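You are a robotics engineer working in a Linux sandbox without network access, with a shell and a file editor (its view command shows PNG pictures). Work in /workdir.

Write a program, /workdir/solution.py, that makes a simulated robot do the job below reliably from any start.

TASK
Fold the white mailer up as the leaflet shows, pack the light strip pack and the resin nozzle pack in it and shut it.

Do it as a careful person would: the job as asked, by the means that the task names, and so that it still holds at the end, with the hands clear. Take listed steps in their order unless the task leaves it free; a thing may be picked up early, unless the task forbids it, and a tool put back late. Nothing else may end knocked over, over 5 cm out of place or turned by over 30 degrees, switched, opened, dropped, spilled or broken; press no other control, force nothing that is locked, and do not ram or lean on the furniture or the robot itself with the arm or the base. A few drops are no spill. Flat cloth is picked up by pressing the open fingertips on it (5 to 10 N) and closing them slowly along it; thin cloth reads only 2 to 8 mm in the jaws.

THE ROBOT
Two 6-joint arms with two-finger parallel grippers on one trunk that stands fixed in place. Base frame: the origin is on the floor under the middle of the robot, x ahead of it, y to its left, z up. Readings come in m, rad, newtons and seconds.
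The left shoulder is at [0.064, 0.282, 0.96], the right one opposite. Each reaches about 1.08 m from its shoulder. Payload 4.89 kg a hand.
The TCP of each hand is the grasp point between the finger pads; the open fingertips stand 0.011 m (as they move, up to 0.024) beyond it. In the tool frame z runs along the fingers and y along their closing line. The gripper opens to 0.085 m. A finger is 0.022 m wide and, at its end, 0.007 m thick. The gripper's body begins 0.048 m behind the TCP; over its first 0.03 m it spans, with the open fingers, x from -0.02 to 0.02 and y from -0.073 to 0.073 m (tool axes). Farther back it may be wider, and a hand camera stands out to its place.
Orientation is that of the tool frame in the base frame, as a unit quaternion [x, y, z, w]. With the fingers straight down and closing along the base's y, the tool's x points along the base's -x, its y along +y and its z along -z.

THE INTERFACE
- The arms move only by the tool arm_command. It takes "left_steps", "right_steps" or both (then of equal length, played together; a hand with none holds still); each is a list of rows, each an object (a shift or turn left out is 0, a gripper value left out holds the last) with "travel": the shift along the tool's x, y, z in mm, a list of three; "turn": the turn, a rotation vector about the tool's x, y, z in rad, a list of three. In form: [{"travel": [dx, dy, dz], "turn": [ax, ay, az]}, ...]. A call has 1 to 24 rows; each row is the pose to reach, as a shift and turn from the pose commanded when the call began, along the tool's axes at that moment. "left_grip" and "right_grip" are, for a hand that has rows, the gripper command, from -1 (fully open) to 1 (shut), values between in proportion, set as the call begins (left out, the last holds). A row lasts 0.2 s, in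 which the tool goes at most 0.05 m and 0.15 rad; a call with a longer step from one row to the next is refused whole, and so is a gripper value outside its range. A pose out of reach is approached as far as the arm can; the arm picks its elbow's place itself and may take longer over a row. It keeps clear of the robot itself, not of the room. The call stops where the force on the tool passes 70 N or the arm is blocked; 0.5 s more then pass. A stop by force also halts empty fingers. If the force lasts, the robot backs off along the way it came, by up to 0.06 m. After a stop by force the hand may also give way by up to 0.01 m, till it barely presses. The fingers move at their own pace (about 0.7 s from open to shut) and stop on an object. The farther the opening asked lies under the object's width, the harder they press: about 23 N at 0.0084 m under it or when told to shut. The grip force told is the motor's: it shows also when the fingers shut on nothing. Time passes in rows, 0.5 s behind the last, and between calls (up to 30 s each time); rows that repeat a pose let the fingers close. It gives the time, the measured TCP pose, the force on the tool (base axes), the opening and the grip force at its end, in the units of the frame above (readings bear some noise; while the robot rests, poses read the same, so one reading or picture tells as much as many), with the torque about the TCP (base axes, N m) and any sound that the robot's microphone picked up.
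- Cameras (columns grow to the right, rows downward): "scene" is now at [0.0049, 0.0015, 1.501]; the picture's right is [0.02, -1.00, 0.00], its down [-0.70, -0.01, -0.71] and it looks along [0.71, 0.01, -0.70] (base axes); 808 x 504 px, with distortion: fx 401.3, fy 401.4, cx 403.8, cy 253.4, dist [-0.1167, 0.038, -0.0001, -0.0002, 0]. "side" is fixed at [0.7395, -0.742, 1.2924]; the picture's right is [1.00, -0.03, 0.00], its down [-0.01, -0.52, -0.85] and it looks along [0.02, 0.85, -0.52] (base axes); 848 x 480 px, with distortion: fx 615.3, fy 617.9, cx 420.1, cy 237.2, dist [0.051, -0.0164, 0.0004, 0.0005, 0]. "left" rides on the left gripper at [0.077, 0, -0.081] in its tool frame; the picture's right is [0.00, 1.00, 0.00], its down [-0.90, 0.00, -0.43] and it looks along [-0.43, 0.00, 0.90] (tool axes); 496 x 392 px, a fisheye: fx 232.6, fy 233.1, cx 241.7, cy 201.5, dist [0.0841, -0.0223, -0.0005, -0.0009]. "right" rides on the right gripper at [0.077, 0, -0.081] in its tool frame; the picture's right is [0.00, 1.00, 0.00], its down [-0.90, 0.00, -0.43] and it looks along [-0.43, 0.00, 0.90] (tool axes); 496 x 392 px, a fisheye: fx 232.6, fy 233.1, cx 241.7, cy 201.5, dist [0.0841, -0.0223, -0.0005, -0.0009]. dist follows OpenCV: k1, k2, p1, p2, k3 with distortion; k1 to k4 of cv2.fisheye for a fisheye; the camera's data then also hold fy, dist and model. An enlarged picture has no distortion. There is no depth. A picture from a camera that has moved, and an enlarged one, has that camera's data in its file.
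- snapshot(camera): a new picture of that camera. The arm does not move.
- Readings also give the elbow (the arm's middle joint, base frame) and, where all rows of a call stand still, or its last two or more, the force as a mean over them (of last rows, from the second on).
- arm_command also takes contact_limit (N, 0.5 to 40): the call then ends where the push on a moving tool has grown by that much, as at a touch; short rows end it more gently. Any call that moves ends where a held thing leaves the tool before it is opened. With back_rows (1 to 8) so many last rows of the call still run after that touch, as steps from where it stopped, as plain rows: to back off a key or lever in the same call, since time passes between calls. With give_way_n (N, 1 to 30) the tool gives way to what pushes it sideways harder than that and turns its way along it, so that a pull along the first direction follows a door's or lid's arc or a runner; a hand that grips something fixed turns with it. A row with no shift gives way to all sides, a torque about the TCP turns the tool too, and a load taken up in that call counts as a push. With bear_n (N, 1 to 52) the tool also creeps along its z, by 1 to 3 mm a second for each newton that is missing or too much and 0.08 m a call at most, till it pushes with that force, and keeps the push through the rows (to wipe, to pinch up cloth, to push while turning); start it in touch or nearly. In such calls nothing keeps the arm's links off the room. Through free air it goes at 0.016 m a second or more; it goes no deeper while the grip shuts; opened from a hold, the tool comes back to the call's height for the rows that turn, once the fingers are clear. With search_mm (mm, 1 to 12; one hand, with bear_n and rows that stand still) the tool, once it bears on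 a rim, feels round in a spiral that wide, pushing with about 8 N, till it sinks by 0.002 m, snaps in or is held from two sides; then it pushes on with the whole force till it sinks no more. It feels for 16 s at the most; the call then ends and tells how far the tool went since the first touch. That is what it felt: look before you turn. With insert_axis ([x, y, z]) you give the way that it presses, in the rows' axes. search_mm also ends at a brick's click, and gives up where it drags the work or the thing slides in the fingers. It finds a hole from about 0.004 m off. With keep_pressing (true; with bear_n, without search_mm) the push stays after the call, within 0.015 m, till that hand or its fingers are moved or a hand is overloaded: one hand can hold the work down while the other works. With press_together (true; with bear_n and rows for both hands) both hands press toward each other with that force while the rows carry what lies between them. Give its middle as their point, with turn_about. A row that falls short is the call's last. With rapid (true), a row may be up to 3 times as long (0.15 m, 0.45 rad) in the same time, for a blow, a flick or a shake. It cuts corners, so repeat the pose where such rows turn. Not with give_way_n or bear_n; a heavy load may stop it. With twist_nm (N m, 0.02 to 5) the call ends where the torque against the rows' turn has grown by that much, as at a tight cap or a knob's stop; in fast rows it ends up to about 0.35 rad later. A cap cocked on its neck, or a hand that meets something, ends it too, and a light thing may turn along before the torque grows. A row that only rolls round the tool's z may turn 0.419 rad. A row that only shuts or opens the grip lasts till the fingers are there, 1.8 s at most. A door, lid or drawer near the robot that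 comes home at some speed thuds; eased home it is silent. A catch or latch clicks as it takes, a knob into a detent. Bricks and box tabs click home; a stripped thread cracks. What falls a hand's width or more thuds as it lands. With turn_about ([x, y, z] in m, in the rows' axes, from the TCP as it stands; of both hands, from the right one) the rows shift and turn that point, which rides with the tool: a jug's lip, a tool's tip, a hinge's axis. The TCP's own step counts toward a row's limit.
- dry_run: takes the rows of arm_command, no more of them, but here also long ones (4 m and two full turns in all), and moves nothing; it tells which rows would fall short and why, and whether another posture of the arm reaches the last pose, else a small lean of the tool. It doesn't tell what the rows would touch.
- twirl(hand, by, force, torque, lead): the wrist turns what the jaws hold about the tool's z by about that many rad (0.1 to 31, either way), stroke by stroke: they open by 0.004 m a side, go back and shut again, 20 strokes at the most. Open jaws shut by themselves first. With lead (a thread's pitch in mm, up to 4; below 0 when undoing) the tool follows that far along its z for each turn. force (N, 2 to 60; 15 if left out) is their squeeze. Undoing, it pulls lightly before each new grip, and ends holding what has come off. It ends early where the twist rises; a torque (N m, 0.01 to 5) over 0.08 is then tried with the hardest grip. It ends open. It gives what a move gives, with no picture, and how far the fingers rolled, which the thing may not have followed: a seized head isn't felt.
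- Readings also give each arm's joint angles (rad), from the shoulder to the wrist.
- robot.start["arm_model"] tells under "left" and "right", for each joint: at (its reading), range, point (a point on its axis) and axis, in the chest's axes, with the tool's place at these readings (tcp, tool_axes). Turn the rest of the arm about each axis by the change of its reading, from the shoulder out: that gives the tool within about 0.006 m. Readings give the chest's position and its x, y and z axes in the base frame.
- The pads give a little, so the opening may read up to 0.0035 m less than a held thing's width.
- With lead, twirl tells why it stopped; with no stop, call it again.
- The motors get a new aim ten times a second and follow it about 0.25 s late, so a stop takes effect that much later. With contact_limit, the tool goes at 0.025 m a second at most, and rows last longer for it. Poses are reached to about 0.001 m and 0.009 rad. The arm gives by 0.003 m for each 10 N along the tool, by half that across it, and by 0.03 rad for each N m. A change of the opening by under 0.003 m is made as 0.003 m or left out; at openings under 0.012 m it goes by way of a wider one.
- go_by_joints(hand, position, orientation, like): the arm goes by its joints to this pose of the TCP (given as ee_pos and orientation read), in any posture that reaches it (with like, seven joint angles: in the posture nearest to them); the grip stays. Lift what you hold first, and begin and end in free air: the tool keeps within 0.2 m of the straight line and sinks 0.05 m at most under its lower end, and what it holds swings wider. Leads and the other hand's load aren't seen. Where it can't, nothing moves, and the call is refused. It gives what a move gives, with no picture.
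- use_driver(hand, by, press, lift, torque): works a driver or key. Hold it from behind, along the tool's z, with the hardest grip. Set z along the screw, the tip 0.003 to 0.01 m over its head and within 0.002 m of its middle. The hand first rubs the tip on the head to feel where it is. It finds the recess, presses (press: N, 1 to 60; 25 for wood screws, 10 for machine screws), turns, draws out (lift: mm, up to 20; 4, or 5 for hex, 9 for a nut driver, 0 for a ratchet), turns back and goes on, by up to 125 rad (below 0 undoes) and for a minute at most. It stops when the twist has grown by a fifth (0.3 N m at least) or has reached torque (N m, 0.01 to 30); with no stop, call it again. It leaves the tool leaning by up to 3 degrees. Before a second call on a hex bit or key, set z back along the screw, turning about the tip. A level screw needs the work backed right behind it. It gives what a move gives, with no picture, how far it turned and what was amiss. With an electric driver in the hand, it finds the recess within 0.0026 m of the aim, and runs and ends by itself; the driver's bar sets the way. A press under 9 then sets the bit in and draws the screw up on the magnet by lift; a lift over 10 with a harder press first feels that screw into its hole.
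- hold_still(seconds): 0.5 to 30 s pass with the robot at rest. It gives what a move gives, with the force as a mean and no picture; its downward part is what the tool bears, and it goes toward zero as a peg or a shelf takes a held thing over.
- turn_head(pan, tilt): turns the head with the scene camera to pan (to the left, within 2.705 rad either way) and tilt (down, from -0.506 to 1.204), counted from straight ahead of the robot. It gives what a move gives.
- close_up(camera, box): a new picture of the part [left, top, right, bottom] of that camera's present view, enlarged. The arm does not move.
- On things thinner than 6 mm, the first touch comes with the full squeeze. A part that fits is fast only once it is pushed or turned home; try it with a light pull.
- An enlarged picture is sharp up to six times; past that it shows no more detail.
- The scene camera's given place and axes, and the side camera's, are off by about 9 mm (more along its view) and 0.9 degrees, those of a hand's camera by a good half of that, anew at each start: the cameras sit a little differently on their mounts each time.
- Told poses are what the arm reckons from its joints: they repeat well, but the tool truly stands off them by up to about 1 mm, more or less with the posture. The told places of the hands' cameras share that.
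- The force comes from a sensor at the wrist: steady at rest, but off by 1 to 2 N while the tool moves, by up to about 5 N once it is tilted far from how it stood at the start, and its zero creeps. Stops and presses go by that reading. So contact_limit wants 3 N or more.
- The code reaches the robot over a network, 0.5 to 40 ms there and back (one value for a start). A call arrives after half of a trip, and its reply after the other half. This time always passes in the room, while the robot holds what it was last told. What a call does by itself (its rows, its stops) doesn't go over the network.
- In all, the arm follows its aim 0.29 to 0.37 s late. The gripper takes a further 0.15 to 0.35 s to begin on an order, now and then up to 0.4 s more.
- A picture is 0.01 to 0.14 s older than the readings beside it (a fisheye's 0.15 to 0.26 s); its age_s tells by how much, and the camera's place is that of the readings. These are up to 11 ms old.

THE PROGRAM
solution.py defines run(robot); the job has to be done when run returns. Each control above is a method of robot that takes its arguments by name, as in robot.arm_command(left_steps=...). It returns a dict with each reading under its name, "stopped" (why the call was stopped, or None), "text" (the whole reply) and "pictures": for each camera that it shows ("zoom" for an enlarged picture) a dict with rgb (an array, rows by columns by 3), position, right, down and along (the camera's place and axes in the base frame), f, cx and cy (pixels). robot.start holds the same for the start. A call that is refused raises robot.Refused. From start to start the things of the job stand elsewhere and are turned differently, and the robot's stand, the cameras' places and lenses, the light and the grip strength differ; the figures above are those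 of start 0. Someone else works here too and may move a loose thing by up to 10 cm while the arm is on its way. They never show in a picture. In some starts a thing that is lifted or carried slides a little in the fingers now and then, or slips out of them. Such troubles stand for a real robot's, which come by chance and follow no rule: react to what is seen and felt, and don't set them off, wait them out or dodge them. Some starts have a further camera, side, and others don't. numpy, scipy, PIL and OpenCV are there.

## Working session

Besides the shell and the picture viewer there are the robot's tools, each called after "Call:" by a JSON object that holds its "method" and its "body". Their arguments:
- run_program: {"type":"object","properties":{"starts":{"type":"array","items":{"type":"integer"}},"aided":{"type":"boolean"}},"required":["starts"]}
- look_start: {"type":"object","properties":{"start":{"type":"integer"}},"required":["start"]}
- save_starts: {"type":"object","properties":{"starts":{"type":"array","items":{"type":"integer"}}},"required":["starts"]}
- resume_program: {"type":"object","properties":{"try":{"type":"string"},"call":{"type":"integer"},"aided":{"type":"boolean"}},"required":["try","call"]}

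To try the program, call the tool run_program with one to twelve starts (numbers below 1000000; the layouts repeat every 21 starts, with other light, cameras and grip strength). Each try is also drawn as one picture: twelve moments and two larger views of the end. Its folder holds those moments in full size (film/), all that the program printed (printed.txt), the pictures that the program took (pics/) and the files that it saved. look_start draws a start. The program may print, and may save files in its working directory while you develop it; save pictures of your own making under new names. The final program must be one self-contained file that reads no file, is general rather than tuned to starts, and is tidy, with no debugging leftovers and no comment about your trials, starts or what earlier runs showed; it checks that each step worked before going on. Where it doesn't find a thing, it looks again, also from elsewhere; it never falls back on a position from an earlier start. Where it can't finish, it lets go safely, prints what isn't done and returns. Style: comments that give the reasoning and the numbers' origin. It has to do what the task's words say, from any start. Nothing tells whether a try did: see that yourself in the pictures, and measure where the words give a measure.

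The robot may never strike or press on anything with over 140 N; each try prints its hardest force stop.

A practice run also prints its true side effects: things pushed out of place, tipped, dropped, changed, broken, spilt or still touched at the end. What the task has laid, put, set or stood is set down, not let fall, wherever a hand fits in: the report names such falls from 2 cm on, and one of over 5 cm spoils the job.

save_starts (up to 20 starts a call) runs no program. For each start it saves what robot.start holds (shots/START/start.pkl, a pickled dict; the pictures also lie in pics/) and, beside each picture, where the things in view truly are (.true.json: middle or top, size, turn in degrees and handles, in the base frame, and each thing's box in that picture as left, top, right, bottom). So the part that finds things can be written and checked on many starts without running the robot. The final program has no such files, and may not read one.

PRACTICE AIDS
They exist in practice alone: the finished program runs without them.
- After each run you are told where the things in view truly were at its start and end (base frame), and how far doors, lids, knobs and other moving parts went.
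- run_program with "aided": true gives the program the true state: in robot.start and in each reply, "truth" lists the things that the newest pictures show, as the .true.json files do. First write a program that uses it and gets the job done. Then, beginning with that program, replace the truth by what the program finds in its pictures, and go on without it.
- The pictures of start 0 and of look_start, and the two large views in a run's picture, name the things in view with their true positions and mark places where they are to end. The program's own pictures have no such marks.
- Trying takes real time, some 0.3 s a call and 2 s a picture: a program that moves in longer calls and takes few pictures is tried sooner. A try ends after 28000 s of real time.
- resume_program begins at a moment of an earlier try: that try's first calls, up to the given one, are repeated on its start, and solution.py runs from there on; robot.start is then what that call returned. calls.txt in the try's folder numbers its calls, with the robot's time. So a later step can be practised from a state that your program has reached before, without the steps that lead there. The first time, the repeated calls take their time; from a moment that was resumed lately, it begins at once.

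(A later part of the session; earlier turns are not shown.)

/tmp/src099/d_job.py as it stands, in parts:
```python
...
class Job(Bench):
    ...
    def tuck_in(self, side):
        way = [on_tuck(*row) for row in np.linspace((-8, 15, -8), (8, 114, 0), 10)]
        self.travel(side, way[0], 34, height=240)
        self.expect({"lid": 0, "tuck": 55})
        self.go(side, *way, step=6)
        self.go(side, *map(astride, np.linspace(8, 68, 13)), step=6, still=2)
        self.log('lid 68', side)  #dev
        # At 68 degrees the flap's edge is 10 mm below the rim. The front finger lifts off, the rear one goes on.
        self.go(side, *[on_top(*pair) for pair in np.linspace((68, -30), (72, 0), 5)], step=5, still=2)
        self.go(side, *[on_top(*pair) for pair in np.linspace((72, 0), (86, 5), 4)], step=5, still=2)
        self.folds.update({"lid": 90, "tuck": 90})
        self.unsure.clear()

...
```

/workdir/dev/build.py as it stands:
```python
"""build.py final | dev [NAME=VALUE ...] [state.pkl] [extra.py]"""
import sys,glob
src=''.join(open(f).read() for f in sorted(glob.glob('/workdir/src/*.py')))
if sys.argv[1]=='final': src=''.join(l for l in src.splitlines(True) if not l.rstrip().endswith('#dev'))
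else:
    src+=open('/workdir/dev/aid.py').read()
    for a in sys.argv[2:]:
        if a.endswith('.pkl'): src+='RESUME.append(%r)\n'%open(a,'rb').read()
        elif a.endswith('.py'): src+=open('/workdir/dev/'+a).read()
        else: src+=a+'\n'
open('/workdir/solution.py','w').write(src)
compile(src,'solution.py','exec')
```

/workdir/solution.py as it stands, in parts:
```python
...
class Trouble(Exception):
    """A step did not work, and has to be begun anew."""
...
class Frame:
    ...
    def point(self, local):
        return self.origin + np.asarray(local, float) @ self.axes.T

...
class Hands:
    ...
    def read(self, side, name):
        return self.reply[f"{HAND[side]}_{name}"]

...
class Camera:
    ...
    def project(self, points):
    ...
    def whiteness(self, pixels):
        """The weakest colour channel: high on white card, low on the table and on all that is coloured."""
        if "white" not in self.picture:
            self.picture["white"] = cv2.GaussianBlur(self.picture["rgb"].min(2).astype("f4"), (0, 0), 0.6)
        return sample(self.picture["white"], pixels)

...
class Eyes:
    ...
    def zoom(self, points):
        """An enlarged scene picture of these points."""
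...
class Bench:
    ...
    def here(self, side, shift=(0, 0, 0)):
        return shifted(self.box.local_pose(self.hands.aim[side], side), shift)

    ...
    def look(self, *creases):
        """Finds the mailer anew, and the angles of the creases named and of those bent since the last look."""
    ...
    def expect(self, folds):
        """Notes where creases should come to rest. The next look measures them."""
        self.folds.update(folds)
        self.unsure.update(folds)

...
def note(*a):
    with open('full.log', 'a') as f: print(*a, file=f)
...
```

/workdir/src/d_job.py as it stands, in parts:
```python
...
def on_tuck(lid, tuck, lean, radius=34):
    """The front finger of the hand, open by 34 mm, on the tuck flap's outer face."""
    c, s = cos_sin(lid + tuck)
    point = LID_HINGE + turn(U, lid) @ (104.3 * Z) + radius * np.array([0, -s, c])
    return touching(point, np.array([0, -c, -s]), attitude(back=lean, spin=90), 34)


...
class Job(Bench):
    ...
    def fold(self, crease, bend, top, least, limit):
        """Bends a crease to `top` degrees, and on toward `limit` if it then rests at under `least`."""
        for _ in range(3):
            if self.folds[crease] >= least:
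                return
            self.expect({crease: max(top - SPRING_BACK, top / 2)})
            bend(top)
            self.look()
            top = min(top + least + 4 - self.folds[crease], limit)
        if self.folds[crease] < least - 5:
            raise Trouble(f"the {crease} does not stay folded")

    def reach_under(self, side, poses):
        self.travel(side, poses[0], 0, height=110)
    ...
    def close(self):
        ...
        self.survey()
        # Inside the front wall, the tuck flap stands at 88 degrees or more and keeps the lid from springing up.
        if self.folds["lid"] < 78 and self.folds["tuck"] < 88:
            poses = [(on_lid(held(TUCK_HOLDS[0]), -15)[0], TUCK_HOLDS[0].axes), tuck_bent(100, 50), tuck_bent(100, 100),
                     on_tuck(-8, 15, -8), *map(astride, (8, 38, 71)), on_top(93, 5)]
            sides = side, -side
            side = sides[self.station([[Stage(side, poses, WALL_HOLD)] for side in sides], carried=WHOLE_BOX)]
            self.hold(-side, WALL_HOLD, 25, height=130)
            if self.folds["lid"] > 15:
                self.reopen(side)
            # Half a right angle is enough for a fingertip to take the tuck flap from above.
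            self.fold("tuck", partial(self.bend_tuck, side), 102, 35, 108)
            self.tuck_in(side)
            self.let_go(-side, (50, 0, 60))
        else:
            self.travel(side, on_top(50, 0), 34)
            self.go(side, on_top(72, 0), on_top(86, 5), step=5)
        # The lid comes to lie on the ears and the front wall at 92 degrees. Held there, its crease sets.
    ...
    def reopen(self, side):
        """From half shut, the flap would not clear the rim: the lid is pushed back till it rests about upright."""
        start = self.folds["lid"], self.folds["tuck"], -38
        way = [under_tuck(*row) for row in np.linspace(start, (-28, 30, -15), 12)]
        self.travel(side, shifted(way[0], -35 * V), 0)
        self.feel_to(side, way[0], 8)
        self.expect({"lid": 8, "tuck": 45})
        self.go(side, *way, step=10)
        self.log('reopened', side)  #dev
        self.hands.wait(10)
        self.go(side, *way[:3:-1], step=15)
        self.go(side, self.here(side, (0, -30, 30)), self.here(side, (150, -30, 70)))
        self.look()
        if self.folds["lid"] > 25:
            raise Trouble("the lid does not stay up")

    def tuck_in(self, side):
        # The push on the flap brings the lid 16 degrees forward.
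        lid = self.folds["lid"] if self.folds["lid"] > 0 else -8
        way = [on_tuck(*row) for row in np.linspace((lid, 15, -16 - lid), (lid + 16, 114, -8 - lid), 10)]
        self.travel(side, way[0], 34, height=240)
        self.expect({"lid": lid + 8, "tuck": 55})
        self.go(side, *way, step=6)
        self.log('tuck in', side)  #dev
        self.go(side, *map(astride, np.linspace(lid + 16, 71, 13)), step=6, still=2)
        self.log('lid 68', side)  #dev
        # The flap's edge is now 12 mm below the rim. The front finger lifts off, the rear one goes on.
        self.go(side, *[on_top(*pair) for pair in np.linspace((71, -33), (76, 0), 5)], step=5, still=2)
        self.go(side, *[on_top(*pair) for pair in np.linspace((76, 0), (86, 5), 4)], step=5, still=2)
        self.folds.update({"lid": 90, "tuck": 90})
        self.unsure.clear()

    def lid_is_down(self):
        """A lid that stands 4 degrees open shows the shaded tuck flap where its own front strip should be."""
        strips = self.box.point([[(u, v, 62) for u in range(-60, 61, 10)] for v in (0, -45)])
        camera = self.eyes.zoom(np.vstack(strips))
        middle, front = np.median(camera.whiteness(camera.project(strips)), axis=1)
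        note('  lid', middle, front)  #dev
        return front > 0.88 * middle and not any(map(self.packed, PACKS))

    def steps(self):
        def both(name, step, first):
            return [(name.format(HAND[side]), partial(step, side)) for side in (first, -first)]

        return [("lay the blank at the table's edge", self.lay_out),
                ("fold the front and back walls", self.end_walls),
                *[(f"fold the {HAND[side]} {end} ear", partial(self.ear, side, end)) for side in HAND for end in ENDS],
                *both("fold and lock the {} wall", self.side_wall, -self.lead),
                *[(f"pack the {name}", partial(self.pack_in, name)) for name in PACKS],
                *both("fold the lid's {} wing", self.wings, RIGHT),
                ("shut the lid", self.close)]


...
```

```bash
cd /workdir && python3 - <<'EOF'
def sub(f,a,b):
    s=open(f).read(); assert s.count(a)==1,(f,a,s.count(a)); open(f,'w').write(s.replace(a,b))
D='src/d_job.py'
sub(D,"""        self.look()
        if not self.lid_is_down():
            # With its flap outside the wall, the lid springs up to here.
            self.expect({"lid": 54, "tuck": 53})
            raise Trouble("the lid is not shut")
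""","""        self.look()
        self.check_lid()
""")
sub(D,'if self.folds["lid"] > 15:\n                self.reopen','if self.folds["lid"] > 10:\n                self.reopen')
sub(D,'self.expect({"lid": 8, "tuck": 45})','self.expect({"lid": -5, "tuck": 50})')
sub(D,'if self.folds["lid"] > 25:\n            raise','if self.folds["lid"] > 10:\n            raise')
sub(D,'''        # The push on the flap brings the lid 16 degrees forward.
        lid = self.folds["lid"] if self.folds["lid"] > 0 else -8
        way = [on_tuck(*row) for row in np.linspace((lid, 15, -16 - lid), (lid + 16, 114, -8 - lid), 10)]
''','''        # The push on the flap brings the lid 16 degrees forward.
        way = [on_tuck(*row) for row in np.linspace((-8, 15, -8), (8, 114, 0), 10)]
''')
sub(D,'self.expect({"lid": lid + 8, "tuck": 55})','self.expect({"lid": 0, "tuck": 55})')
sub(D,'np.linspace(lid + 16, 71, 13)','np.linspace(8, 71, 13)')
s=open(D).read()
a=s.index("    def lid_is_down(self):"); b=s.index("    def steps(self):")
s=s[:a]+'''    def check_lid(self):
        """Compares the lid's front strip with its middle, and the front wall's thumb notch with the wall below it."""
        strips = (60, 0, 62), (60, -47, 62), (40, -55, 40), (4, -53, 57)
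        points = self.box.point([[(u, v, z) for u in np.linspace(-half, half, 13)] for half, v, z in strips])
        camera = self.eyes.zoom(np.vstack(points))
        middle, front, wall, notch = np.median(camera.whiteness(camera.project(points)), axis=1)
        note('  lid', front / middle, notch / wall)  #dev
        # The inside of the box is a third as light as the card, or less.
        if front < 0.6 * middle or notch < 0.6 * wall:
            self.expect({"lid": 54, "tuck": 53})
            raise Trouble("the tuck flap is outside the front wall, and the lid has sprung half open")
        # A lid that stands 3 degrees open shows the shaded tuck flap where its front strip should be.
        if front < 0.88 * middle:
            raise Trouble("the lid is not quite down")

'''+s[b:]
open(D,'w').write(s)
EOF
sed -n '/def close/,/def check_lid/p' src/d_job.py; awk 'length>120 && !/#dev/' src/*.py; python3 dev/build.py final; python3 -m pyflakes solution.py 2>&1 | head; grep -n "pack the resin" -A12 runs/101_start322/full.log | grep -E "grip|carried|TROUBLE" | head; grep -B8 -A3 "TROUBLE a hand" runs/101_start322/full.log | sed 's/  */ /g' | cut -c1-170
```

```text
    def close(self):
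        side = self.lead
        self.survey()
        # Inside the front wall, the tuck flap stands at 88 degrees or more and keeps the lid from springing up.
        if self.folds["lid"] < 78 and self.folds["tuck"] < 88:
            poses = [(on_lid(held(TUCK_HOLDS[0]), -15)[0], TUCK_HOLDS[0].axes), tuck_bent(100, 50), tuck_bent(100, 100),
                     on_tuck(-8, 15, -8), *map(astride, (8, 38, 71)), on_top(93, 5)]
            sides = side, -side
            side = sides[self.station([[Stage(side, poses, WALL_HOLD)] for side in sides], carried=WHOLE_BOX)]
            self.hold(-side, WALL_HOLD, 25, height=130)
            if self.folds["lid"] > 10:
                self.reopen(side)
            # Half a right angle is enough for a fingertip to take the tuck flap from above.
            self.fold("tuck", partial(self.bend_tuck, side), 102, 35, 108)
            self.tuck_in(side)
            self.let_go(-side, (50, 0, 60))
        else:
            self.travel(side, on_top(50, 0), 34)
            self.go(side, on_top(72, 0), on_top(86, 5), step=5)
        # The lid comes to lie on the ears and the front wall at 92 degrees. Held there, its crease sets.
        self.go(side, on_top(98, 5), step=2, contact_limit=7, still=2)
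        self.log('lid home', side)  #dev
        self.hands.wait(10)
        self.go(side, self.here(side, (0, 0, 25)), step=5)
        self.go(side, self.here(side, (0, 0, 80)))
        self.park(*HAND)
        self.hands.wait(10)
        self.look()
        self.check_lid()

    def reopen(self, side):
        """From half shut, the flap would not clear the rim: the lid is pushed back till it rests about upright."""
        start = self.folds["lid"], self.folds["tuck"], -38
        way = [under_tuck(*row) for row in np.linspace(start, (-28, 30, -15), 12)]
        self.travel(side, shifted(way[0], -35 * V), 0)
        self.feel_to(side, way[0], 8)
        self.expect({"lid": -5, "tuck": 50})
        self.go(side, *way, step=10)
        self.log('reopened', side)  #dev
        self.hands.wait(10)
        self.go(side, *way[:3:-1], step=15)
        self.go(side, self.here(side, (0, -30, 30)), self.here(side, (150, -30, 70)))
        self.look()
        if self.folds["lid"] > 10:
            raise Trouble("the lid does not stay up")

    def tuck_in(self, side):
        # The push on the flap brings the lid 16 degrees forward.
        way = [on_tuck(*row) for row in np.linspace((-8, 15, -8), (8, 114, 0), 10)]
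        self.travel(side, way[0], 34, height=240)
        self.expect({"lid": 0, "tuck": 55})
        self.go(side, *way, step=6)
        self.log('tuck in', side)  #dev
        self.go(side, *map(astride, np.linspace(8, 71, 13)), step=6, still=2)
        self.log('lid 68', side)  #dev
        # The flap's edge is now 12 mm below the rim. The front finger lifts off, the rear one goes on.
        self.go(side, *[on_top(*pair) for pair in np.linspace((71, -33), (76, 0), 5)], step=5, still=2)
        self.go(side, *[on_top(*pair) for pair in np.linspace((76, 0), (86, 5), 4)], step=5, still=2)
        self.folds.update({"lid": 90, "tuck": 90})
        self.unsure.clear()

    def check_lid(self):
python3.13: No module named pyflakes
149-  grip 47.3: 48.3 5.1
150-  carried 4.1
151-  carried 3.5
154-  carried 3.0
166-  grip 47.3: 48.0 0.5
167-  grip 47.1: 47.7 2.8
168-  carried 3.2
169-  carried 2.5
 resin nozzle pack #442 true [349. 331. 8.] 63 t0 ['0.6 [349.8 330.7] 64']
 resin nozzle pack #445 true [349. 331. 8.] 63 t0 ['0.5 [349.5 330.8] 64']
 grip 47.3: 48.3 5.1
 carried 4.1
 carried 3.5
 resin nozzle pack #452 true [175. -12. 34.] 0 t5 ['0.8 [174.8 -12. ] 2']
 look #453 0.90 moved [1 0] 0.1 | box [-1 1 1] -1 t0 | Lin:89/94
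 carried 3.0
TROUBLE a hand was stopped (stopped in row 10 (right hand): the held thing left the tool; the commanded pose is now the measured one) ['pack_in:1867', 'set_down:1364', 'g
 trouble: #457 t=969 [-21 5 8] F [ 0 -1 3] w48 box [-1 1 1] -1 t0 
 carried 2.0
== pack the resin nozzle pack #466 t=992 real 1715 
```

```bash
cd /workdir && python3 dev/build.py final && awk 'length>120' solution.py | head; wc -l solution.py; grep -n "#dev\|truth" solution.py | head; python3 -c "import ast;ast.parse(open('solution.py').read())"; cp solution.py /tmp/sol102.py; cp -r src /tmp/src102
```

```text
2010 solution.py
```

Call:
{"method": "run_program", "body": {"starts": [324,325,326,327,328,329,330,331,332,333,334,335]}}

```text
start 324: the program ran to its end; ended at 56 s after 33 calls; force stops 0; side effects: none; picture: runs/102_start324/film.png
truly, at the start (base frame, m): white mailer middle [0.765, 0.146, 0.733], turned -25.0 degrees; light strip pack middle [0.693, -0.212, 0.738], turned -21.0 degrees; white mailer inside top [0.767, 0.149, 0.735], turned -25.0 degrees; resin nozzle pack middle [0.712, -0.092, 0.738], turned -15.0 degrees; white mailer left lid wing middle [0.746, 0.338, 0.738], turned to 0.1 degrees (shut 90.0, open 0.0); white mailer left back ear middle [0.702, 0.266, 0.735], turned to 0.0 degrees (shut 90.0, open 0.0); white mailer lid middle [0.835, 0.296, 0.738], turned to 0.8 degrees (shut 90.0, open 0.0); white mailer left outer wall middle [0.658, 0.196, 0.733], turned to -1.1 degrees (shut 90.0, open 0.0); white mailer back wall middle [0.801, 0.222, 0.734], turned to 1.1 degrees (shut 90.0, open 0.0); white mailer left wall top middle [0.629, 0.21, 0.733], turned to -0.2 degrees (shut 90.0, open 0.0); duster middle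 [0.822, 0.461, 0.75], its own corners [[0.791, 0.572, 0.733], [0.885, 0.507, 0.733], [0.776, 0.365, 0.733], [0.843, 0.452, 0.753]], 26% lying open; white mailer left inner wall middle [0.599, 0.223, 0.733], turned to -0.1 degrees (shut 90.0, open 0.0); white mailer tuck flap middle [0.868, 0.366, 0.741], turned to 0.1 degrees (shut 90.0, open 0.0); white mailer left front ear middle [0.632, 0.118, 0.733], turned to -0.0 degrees (shut 90.0, open 0.0); white mailer right lid wing middle [0.925, 0.254, 0.737], turned to -0.0 degrees (shut 90.0, open 0.0); white mailer right back ear middle [0.898, 0.174, 0.734], turned to -0.0 degrees (shut 90.0, open 0.0)
truly, at the end (base frame, m): white mailer middle [0.787, 0.141, 0.732], turned -37.0 degrees; light strip pack middle [0.693, -0.212, 0.738], turned -21.0 degrees; white mailer inside top [0.789, 0.144, 0.733], turned -37.0 degrees; resin nozzle pack middle [0.712, -0.092, 0.738], turned -15.0 degrees; water bottle middle [0.36, -0.7, 0.976], turned 180.0 degrees; rinsing glass middle [0.36, -0.84, 0.938], turned 180.0 degrees; blue polish bottle middle [0.67, 0.725, 0.767], turned -90.0 degrees; white paint jar middle [0.48, -0.71, 0.69], turned -105.0 degrees; paint drawer middle [0.32, -0.757, 0.698], slid to 0.0 (shut 0.0, open 0.33); white mailer left inner wall middle [0.641, 0.251, 0.734], turned to 0.3 degrees (shut 90.0, open 0.0); duster middle [0.84, 0.451, 0.747], its own corners [[0.796, 0.568, 0.733], [0.888, 0.504, 0.733], [0.844, 0.353, 0.733], [0.848, 0.447, 0.745]], 34% lying open; white mailer left wall top middle [0.667, 0.232, 0.733], turned to 0.4 degrees (shut 90.0, open 0.0)
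truly, parts that move: white mailer left lid wing turns from 90 (shut) to 0 (open) degrees: 0.1 at the start, 0.1 to 1 on the way, 1 at the end; white mailer left back ear turns from 90 (shut) to 0 (open) degrees: 0 at the start, 0 to 1.1 on the way, 1.1 at the end; white mailer lid turns from 90 (shut) to 0 (open) degrees: 0.8 at the start, 0.8 to 1.7 on the way, 1.7 at the end; white mailer left outer wall turns from 90 (shut) to 0 (open) degrees: -1.1 at the start, -1.1 to 1.2 on the way, 1 at the end; white mailer back wall turns from 90 (shut) to 0 (open) degrees: 1.1 at the start, 1.1 to 2.5 on the way, 2.2 at the end; white mailer left wall top turns from 90 (shut) to 0 (open) degrees: -0.2 at the start, -0.2 to 0.4 on the way, 0.4 at the end; white mailer left inner wall turns from 90 (shut) to 0 (open) degrees: -0.1 at the start, -0.1 to 0.3 on the way, 0.3 at the end; white mailer tuck flap turns from 90 (shut) to 0 (open) degrees: 0.1 at the start, 0.1 to 0.1 on the way, 0.1 at the end
While trying to lay the blank at the table's edge: the blank does not come out from under the duster: the mailer has been moved.
Not done: lay the blank at the table's edge; fold the front and back walls; fold the right back ear; fold the right front ear; fold the left back ear; fold the left front ear; fold and lock the left wall; fold and lock the right wall; pack the light strip pack; pack the resin nozzle pack; fold the lid's right wing; fold the lid's left wing; shut the lid

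start 325: the program ran to its end; ended at 1082 s after 472 calls; force stops 0; side effects: none; picture: runs/102_start325/film.png
truly, at the start (base frame, m): white mailer middle [0.736, 0.091, 0.731], turned -92.0 degrees; light strip pack middle [0.675, -0.221, 0.738], turned 55.0 degrees; white mailer inside top [0.74, 0.091, 0.733], turned -92.0 degrees; resin nozzle pack middle [0.89, -0.333, 0.738], turned 32.0 degrees; white mailer left front ear middle [0.658, 0.203, 0.731], turned to -0.0 degrees (shut 90.0, open 0.0); white mailer front wall middle [0.653, 0.094, 0.731], turned to -0.0 degrees (shut 90.0, open 0.0); white mailer left outer wall middle [0.74, 0.209, 0.732], turned to 1.1 degrees (shut 90.0, open 0.0); white mailer left wall top middle [0.742, 0.242, 0.733], turned to 0.0 degrees (shut 90.0, open 0.0); white mailer left inner wall middle [0.743, 0.274, 0.733], turned to 0.0 degrees (shut 90.0, open 0.0); white mailer left back ear middle [0.822, 0.197, 0.731], turned to 0.0 degrees (shut 90.0, open 0.0); white mailer right front ear middle [0.65, -0.014, 0.732], turned to 0.0 degrees (shut 90.0, open 0.0); white mailer back wall middle [0.82, 0.088, 0.731], turned to -0.0 degrees (shut 90.0, open 0.0); white mailer right outer wall middle [0.732, -0.027, 0.732], turned to 0.1 degrees (shut 90.0, open 0.0); white mailer right wall top middle [0.73, -0.06, 0.732], turned to 0.0 degrees (shut 90.0, open 0.0); white mailer left lid wing middle [0.906, 0.183, 0.731], turned to 0.0 degrees (shut 90.0, open 0.0); white mailer right back ear middle [0.814, -0.02, 0.732], turned to 0.0 degrees (shut 90.0, open 0.0)
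truly, at the end (base frame, m): white mailer middle [0.667, 0.047, 0.731], turned -88.0 degrees; light strip pack middle [0.669, 0.001, 0.741], turned 1.0 degrees; white mailer inside top [0.671, 0.047, 0.733], turned -88.0 degrees; resin nozzle pack middle [0.668, 0.068, 0.741], turned 2.0 degrees; water bottle middle [0.36, -0.7, 0.976], turned -180.0 degrees; rinsing glass middle [0.36, -0.84, 0.938], turned -180.0 degrees; blue polish bottle middle [0.67, 0.725, 0.767], turned -90.0 degrees; white paint jar middle [0.48, -0.71, 0.69], turned -105.0 degrees; paint drawer middle [0.32, -0.757, 0.698], slid to 0.0 (shut 0.0, open 0.33); duster middle [0.836, 0.466, 0.746], its own corners [[0.791, 0.57, 0.733], [0.886, 0.51, 0.733], [0.779, 0.372, 0.733], [0.861, 0.462, 0.747]], 27% lying open
truly, parts that move: white mailer left front ear turns from 90 (shut) to 0 (open) degrees: -0 at the start, -20.3 to 148.8 on the way, 89.5 at the end; white mailer front wall turns from 90 (shut) to 0 (open) degrees: -0 at the start, -0 to 143.6 on the way, 89.4 at the end; white mailer left outer wall turns from 90 (shut) to 0 (open) degrees: 1.1 at the start, 0 to 91.4 on the way, 89.5 at the end; white mailer left wall top turns from 90 (shut) to 0 (open) degrees: 0 at the start, -0.2 to 89.1 on the way, 87.8 at the end; white mailer left inner wall turns from 90 (shut) to 0 (open) degrees: 0 at the start, 0 to 113 on the way, 91.5 at the end; white mailer left back ear turns from 90 (shut) to 0 (open) degrees: 0 at the start, -14.2 to 146.7 on the way, 89.5 at the end; white mailer right front ear turns from 90 (shut) to 0 (open) degrees: 0 at the start, -20.3 to 144.2 on the way, 89.5 at the end; white mailer back wall turns from 90 (shut) to 0 (open) degrees: -0 at the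 start, -0 to 142.9 on the way, 91 at the end
The mailer is folded, packed and shut.

start 326: the program ran to its end; ended at 1246 s after 538 calls; force stops 0; side effects: none; picture: runs/102_start326/film.png
truly, at the start (base frame, m): white mailer middle [0.86, 0.032, 0.731], turned 114.0 degrees; light strip pack middle [0.781, -0.272, 0.738], turned 107.0 degrees; white mailer inside top [0.856, 0.03, 0.733], turned 114.0 degrees; resin nozzle pack middle [0.993, -0.311, 0.738], turned 27.0 degrees; white mailer right lid wing middle [0.668, 0.053, 0.731], turned to 0.0 degrees (shut 90.0, open 0.0); water bottle middle [0.46, -0.7, 0.976], turned -180.0 degrees; white mailer right back ear middle [0.74, 0.097, 0.731], turned to 0.0 degrees (shut 90.0, open 0.0); white mailer right inner wall middle [0.784, 0.198, 0.731], turned to 0.0 degrees (shut 90.0, open 0.0); white mailer right wall top middle [0.797, 0.169, 0.731], turned to 0.0 degrees (shut 90.0, open 0.0); white mailer right outer wall middle [0.811, 0.139, 0.731], turned to -0.0 degrees (shut 90.0, open 0.0); white mailer lid middle [0.709, -0.037, 0.731], turned to -0.0 degrees (shut 90.0, open 0.0); white mailer tuck flap middle [0.638, -0.069, 0.731], turned to -0.0 degrees (shut 90.0, open 0.0); white mailer back wall middle [0.784, -0.003, 0.731], turned to -0.0 degrees (shut 90.0, open 0.0); white mailer right front ear middle [0.889, 0.165, 0.731], turned to -0.0 degrees (shut 90.0, open 0.0); white mailer left lid wing middle [0.75, -0.127, 0.731], turned to 0.0 degrees (shut 90.0, open 0.0); white mailer front wall middle [0.935, 0.066, 0.731], turned to 0.0 degrees (shut 90.0, open 0.0)
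truly, at the end (base frame, m): white mailer middle [0.766, 0.05, 0.731], turned -89.0 degrees; light strip pack middle [0.765, 0.005, 0.741], turned -179.0 degrees; white mailer inside top [0.77, 0.05, 0.733], turned -89.0 degrees; resin nozzle pack middle [0.764, 0.07, 0.741], turned 2.0 degrees; water bottle middle [0.46, -0.7, 0.976], turned -180.0 degrees; water bottle cap middle [0.46, -0.7, 1.051], turned 180.0 degrees; rinsing glass middle [0.46, -0.84, 0.938], turned -180.0 degrees; paint drawer middle [0.42, -0.757, 0.698], slid to 0.0 (shut 0.0, open 0.33); blue polish bottle middle [0.77, 0.725, 0.767], turned -90.0 degrees
truly, parts that move: white mailer right lid wing turns from 90 (shut) to 0 (open) degrees: 0 at the start, 0 to 154.8 on the way, 92.4 at the end; white mailer right back ear turns from 90 (shut) to 0 (open) degrees: 0 at the start, -14.2 to 147.6 on the way, 89.5 at the end; white mailer right inner wall turns from 90 (shut) to 0 (open) degrees: 0 at the start, 0 to 109.1 on the way, 88.5 at the end; white mailer right wall top turns from 90 (shut) to 0 (open) degrees: 0 at the start, -0.2 to 99.5 on the way, 90.8 at the end; white mailer right outer wall turns from 90 (shut) to 0 (open) degrees: -0 at the start, -0 to 90.4 on the way, 89.5 at the end; white mailer lid turns from 90 (shut) to 0 (open) degrees: -0 at the start, -24.1 to 91.5 on the way, 91.5 at the end; white mailer tuck flap turns from 90 (shut) to 0 (open) degrees: -0 at the start, -0 to 112 on the way, 88 at the end; white mailer back wall turns from 90 (shut) to 0 (open) degrees: -0 at the start, -0 to 142.9 on the way, 91 at the end
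The mailer is folded, packed and shut.

start 327: the program ran to its end; ended at 1141 s after 504 calls; force stops 0; side effects: none; picture: runs/102_start327/film.png
truly, at the start (base frame, m): white mailer middle [0.75, 0.025, 0.731], turned -122.0 degrees; light strip pack middle [0.703, -0.235, 0.738], turned -23.0 degrees; white mailer inside top [0.753, 0.023, 0.733], turned -122.0 degrees; resin nozzle pack middle [0.916, -0.33, 0.738], turned 77.0 degrees; water bottle cap middle [0.36, -0.7, 1.051], turned 180.0 degrees; water bottle middle [0.36, -0.7, 0.976], turned 180.0 degrees; rinsing glass middle [0.36, -0.84, 0.938], turned 180.0 degrees; white paint jar middle [0.48, -0.71, 0.69], turned -105.0 degrees; paint drawer middle [0.32, -0.757, 0.698], slid to 0.0 (shut 0.0, open 0.33); white mailer front wall middle [0.68, 0.07, 0.731], turned to 0.0 degrees (shut 90.0, open 0.0); white mailer left front ear middle [0.738, 0.161, 0.731], turned to -0.0 degrees (shut 90.0, open 0.0); white mailer right front ear middle [0.623, -0.023, 0.731], turned to -0.0 degrees (shut 90.0, open 0.0); white mailer left outer wall middle [0.813, 0.125, 0.731], turned to -0.0 degrees (shut 90.0, open 0.0)
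truly, at the end (base frame, m): white mailer middle [0.66, 0.046, 0.731], turned -88.0 degrees; light strip pack middle [0.661, -0.002, 0.741], turned 2.0 degrees; white mailer inside top [0.664, 0.046, 0.733], turned -88.0 degrees; resin nozzle pack middle [0.66, 0.066, 0.741], turned 3.0 degrees; water bottle middle [0.36, -0.7, 0.976], turned 180.0 degrees; rinsing glass middle [0.36, -0.84, 0.938], turned 180.0 degrees; white paint jar middle [0.48, -0.71, 0.69], turned -105.0 degrees; blue polish bottle middle [0.67, 0.725, 0.767], turned -90.0 degrees; paint drawer middle [0.32, -0.757, 0.698], slid to 0.0 (shut 0.0, open 0.33); duster middle [0.836, 0.465, 0.746], its own corners [[0.791, 0.57, 0.733], [0.886, 0.509, 0.733], [0.779, 0.371, 0.733], [0.861, 0.462, 0.747]], 27% lying open
truly, parts that move: paint drawer slides from 0 (shut) to 330 (open) mm: 0 at the start, 0 to 0 on the way, 0 at the end; white mailer front wall turns from 90 (shut) to 0 (open) degrees: 0 at the start, 0 to 141 on the way, 89.4 at the end; white mailer left front ear turns from 90 (shut) to 0 (open) degrees: -0 at the start, -12.9 to 150.2 on the way, 89.5 at the end; white mailer right front ear turns from 90 (shut) to 0 (open) degrees: -0 at the start, -12.9 to 146.6 on the way, 89.5 at the end; white mailer left outer wall turns from 90 (shut) to 0 (open) degrees: -0 at the start, -0 to 91.8 on the way, 89.5 at the end; white mailer right back ear turns from 90 (shut) to 0 (open) degrees: 0 at the start, -17 to 145.3 on the way, 89.5 at the end; white mailer right lid wing turns from 90 (shut) to 0 (open) degrees: 0 at the start, 0 to 154.2 on the way, 92 at the end; white mailer back wall turns from 90 (shut) to 0 (open) degrees: -0 at the start, -0 to 143.8 on the way,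 91 at the end
The mailer is folded, packed and shut.

start 328: the program ran to its end; ended at 1264 s after 571 calls; force stops 1, the hardest at 70 N; side effects: none; picture: runs/102_start328/film.png
truly, at the start (base frame, m): white mailer middle [0.785, -0.01, 0.731], turned 9.0 degrees; light strip pack middle [0.705, -0.226, 0.738], turned 163.0 degrees; white mailer inside top [0.785, -0.006, 0.733], turned 9.0 degrees; resin nozzle pack middle [0.882, -0.208, 0.738], turned -29.0 degrees; white mailer left lid wing middle [0.663, 0.139, 0.731], turned to 0.0 degrees (shut 90.0, open 0.0); white mailer left back ear middle [0.665, 0.055, 0.731], turned to 0.0 degrees (shut 90.0, open 0.0); white mailer left inner wall middle [0.604, -0.038, 0.731], turned to -0.0 degrees (shut 90.0, open 0.0); white mailer left wall top middle [0.636, -0.033, 0.731], turned to -0.0 degrees (shut 90.0, open 0.0); white mailer left outer wall middle [0.669, -0.028, 0.731], turned to -0.0 degrees (shut 90.0, open 0.0); white mailer lid middle [0.76, 0.153, 0.731], turned to -0.0 degrees (shut 90.0, open 0.0); white mailer back wall middle [0.773, 0.073, 0.731], turned to -0.0 degrees (shut 90.0, open 0.0); white mailer tuck flap middle [0.748, 0.231, 0.731], turned to -0.0 degrees (shut 90.0, open 0.0); white mailer left front ear middle [0.69, -0.108, 0.731], turned to -0.0 degrees (shut 90.0, open 0.0); white mailer right lid wing middle [0.858, 0.169, 0.731], turned to 0.0 degrees (shut 90.0, open 0.0); white mailer front wall middle [0.798, -0.092, 0.731], turned to 0.0 degrees (shut 90.0, open 0.0); white mailer right back ear middle [0.88, 0.087, 0.731], turned to 0.0 degrees (shut 90.0, open 0.0)
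truly, at the end (base frame, m): white mailer middle [0.663, 0.047, 0.731], turned -89.0 degrees; light strip pack middle [0.667, 0.001, 0.741], turned -179.0 degrees; white mailer inside top [0.667, 0.047, 0.733], turned -89.0 degrees; resin nozzle pack middle [0.662, 0.066, 0.741], turned 2.0 degrees; water bottle middle [0.36, -0.7, 0.976], turned 180.0 degrees; rinsing glass middle [0.36, -0.84, 0.938], turned 180.0 degrees; blue polish bottle middle [0.67, 0.725, 0.767], turned -90.0 degrees; white paint jar middle [0.48, -0.71, 0.69], turned -105.0 degrees; paint drawer middle [0.32, -0.757, 0.698], slid to 0.0 (shut 0.0, open 0.33); duster middle [0.836, 0.465, 0.746], its own corners [[0.791, 0.57, 0.733], [0.886, 0.509, 0.733], [0.779, 0.371, 0.733], [0.861, 0.462, 0.747]], 27% lying open
truly, parts that move: white mailer left lid wing turns from 90 (shut) to 0 (open) degrees: 0 at the start, 0 to 150.4 on the way, 89.7 at the end; white mailer left back ear turns from 90 (shut) to 0 (open) degrees: 0 at the start, -15 to 146.7 on the way, 89.5 at the end; white mailer left inner wall turns from 90 (shut) to 0 (open) degrees: -0 at the start, -0 to 117.3 on the way, 87.4 at the end; white mailer left wall top turns from 90 (shut) to 0 (open) degrees: -0 at the start, -0.2 to 93.3 on the way, 91.9 at the end; white mailer left outer wall turns from 90 (shut) to 0 (open) degrees: -0 at the start, -0 to 92.2 on the way, 89.5 at the end; white mailer lid turns from 90 (shut) to 0 (open) degrees: -0 at the start, -27.5 to 91.5 on the way, 91.5 at the end; white mailer back wall turns from 90 (shut) to 0 (open) degrees: -0 at the start, -0 to 143.3 on the way, 91 at the end; white mailer tuck flap turns from 90 (shut) to 0 (open) degrees: -0 at the start, -0 to 113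 on the way, 88 at the end
While trying to fold the front and back walls: a hand was stopped (stopped in row 7 (right hand): the force on the tool passed its limit at 70 N (the readings are from after the stop); the commanded pose is now the measured one).
The mailer is folded, packed and shut.

start 329: the program ran to its end; ended at 1187 s after 536 calls; force stops 0; side effects: none; picture: runs/102_start329/film.png
truly, at the start (base frame, m): white mailer middle [0.788, -0.057, 0.731], turned 22.0 degrees; light strip pack middle [0.859, -0.238, 0.738], turned -141.0 degrees; white mailer inside top [0.787, -0.053, 0.733], turned 22.0 degrees; resin nozzle pack middle [0.98, -0.256, 0.738], turned 90.0 degrees; white mailer left lid wing middle [0.635, 0.061, 0.731], turned to 0.0 degrees (shut 90.0, open 0.0); white mailer left back ear middle [0.657, -0.021, 0.731], turned to 0.0 degrees (shut 90.0, open 0.0); white mailer left front ear middle [0.718, -0.173, 0.731], turned to -0.0 degrees (shut 90.0, open 0.0); white mailer tuck flap middle [0.698, 0.17, 0.731], turned to -0.0 degrees (shut 90.0, open 0.0); white mailer lid middle [0.727, 0.097, 0.731], turned to -0.0 degrees (shut 90.0, open 0.0); white mailer left inner wall middle [0.618, -0.125, 0.731], turned to -0.0 degrees (shut 90.0, open 0.0); white mailer left wall top middle [0.648, -0.113, 0.731], turned to -0.0 degrees (shut 90.0, open 0.0); white mailer back wall middle [0.757, 0.021, 0.731], turned to -0.0 degrees (shut 90.0, open 0.0); white mailer left outer wall middle [0.679, -0.1, 0.731], turned to -0.0 degrees (shut 90.0, open 0.0); water bottle middle [0.41, -0.75, 0.976], turned -180.0 degrees; white mailer right lid wing middle [0.818, 0.134, 0.731], turned to 0.0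 degrees (shut 90.0, open 0.0); white mailer front wall middle [0.819, -0.134, 0.731], turned to 0.0 degrees (shut 90.0, open 0.0)
truly, at the end (base frame, m): white mailer middle [0.717, -0.003, 0.731], turned -89.0 degrees; light strip pack middle [0.718, -0.048, 0.741], turned -179.0 degrees; white mailer inside top [0.721, -0.003, 0.733], turned -89.0 degrees; resin nozzle pack middle [0.718, 0.018, 0.741], turned 2.0 degrees; water bottle middle [0.41, -0.75, 0.976], turned -180.0 degrees; blue polish bottle middle [0.72, 0.675, 0.767], turned -90.0 degrees; rinsing glass middle [0.41, -0.89, 0.938], turned -180.0 degrees; paint drawer middle [0.37, -0.807, 0.698], slid to 0.0 (shut 0.0, open 0.33)
truly, parts that move: white mailer left lid wing turns from 90 (shut) to 0 (open) degrees: 0 at the start, 0 to 153.3 on the way, 91.5 at the end; white mailer left back ear turns from 90 (shut) to 0 (open) degrees: 0 at the start, -14.9 to 146 on the way, 89.5 at the end; white mailer left front ear turns from 90 (shut) to 0 (open) degrees: -0 at the start, -22.3 to 146.6 on the way, 89.5 at the end; white mailer tuck flap turns from 90 (shut) to 0 (open) degrees: -0 at the start, -0 to 112.5 on the way, 88 at the end; white mailer lid turns from 90 (shut) to 0 (open) degrees: -0 at the start, -26 to 91.5 on the way, 91.5 at the end; white mailer left inner wall turns from 90 (shut) to 0 (open) degrees: -0 at the start, -0 to 116.5 on the way, 91.9 at the end; white mailer left wall top turns from 90 (shut) to 0 (open) degrees: -0 at the start, -0.2 to 88.7 on the way, 87.4 at the end; white mailer back wall turns from 90 (shut) to 0 (open) degrees: -0 at the start, -0 to 143.3 on the way, 91 at the end
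While trying to lay the blank at the table's edge: a hand was stopped (stopped in row 7 (right hand): the held thing left the tool; the commanded pose is now the measured one).
The mailer is folded, packed and shut.

start 330: the program ran to its end; ended at 1089 s after 472 calls; force stops 0; side effects: none; picture: runs/102_start330/film.png
truly, at the start (base frame, m): white mailer middle [0.712, -0.062, 0.731], turned -89.0 degrees; light strip pack middle [0.804, -0.347, 0.738], turned -162.0 degrees; white mailer inside top [0.716, -0.061, 0.733], turned -89.0 degrees; resin nozzle pack middle [0.934, -0.288, 0.738], turned 143.0 degrees; white mailer left inner wall middle [0.708, 0.122, 0.731], turned to 0.0 degrees (shut 90.0, open 0.0); white mailer left wall top middle [0.709, 0.089, 0.731], turned to 0.0 degrees (shut 90.0, open 0.0); white mailer left outer wall middle [0.709, 0.056, 0.731], turned to -0.0 degrees (shut 90.0, open 0.0); white mailer left front ear middle [0.628, 0.045, 0.731], turned to -0.0 degrees (shut 90.0, open 0.0); white mailer left back ear middle [0.792, 0.049, 0.731], turned to 0.0 degrees (shut 90.0, open 0.0); white mailer right front ear middle [0.633, -0.172, 0.731], turned to -0.0 degrees (shut 90.0, open 0.0); white mailer front wall middle [0.629, -0.064, 0.731], turned to 0.0 degrees (shut 90.0, open 0.0); white mailer left lid wing middle [0.876, 0.041, 0.731], turned to 0.0 degrees (shut 90.0, open 0.0); duster middle [0.836, 0.416, 0.746], its own corners [[0.791, 0.52, 0.733], [0.886, 0.46, 0.733], [0.779, 0.322, 0.733], [0.861, 0.412, 0.747]], 27% lying open; white mailer right inner wall middle [0.717, -0.245, 0.731], turned to 0.0 degrees (shut 90.0, open 0.0); white mailer right wall top middle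 [0.716, -0.212, 0.731], turned to 0.0 degrees (shut 90.0, open 0.0); white mailer back wall middle [0.796, -0.059, 0.731], turned to -0.0 degrees (shut 90.0, open 0.0)
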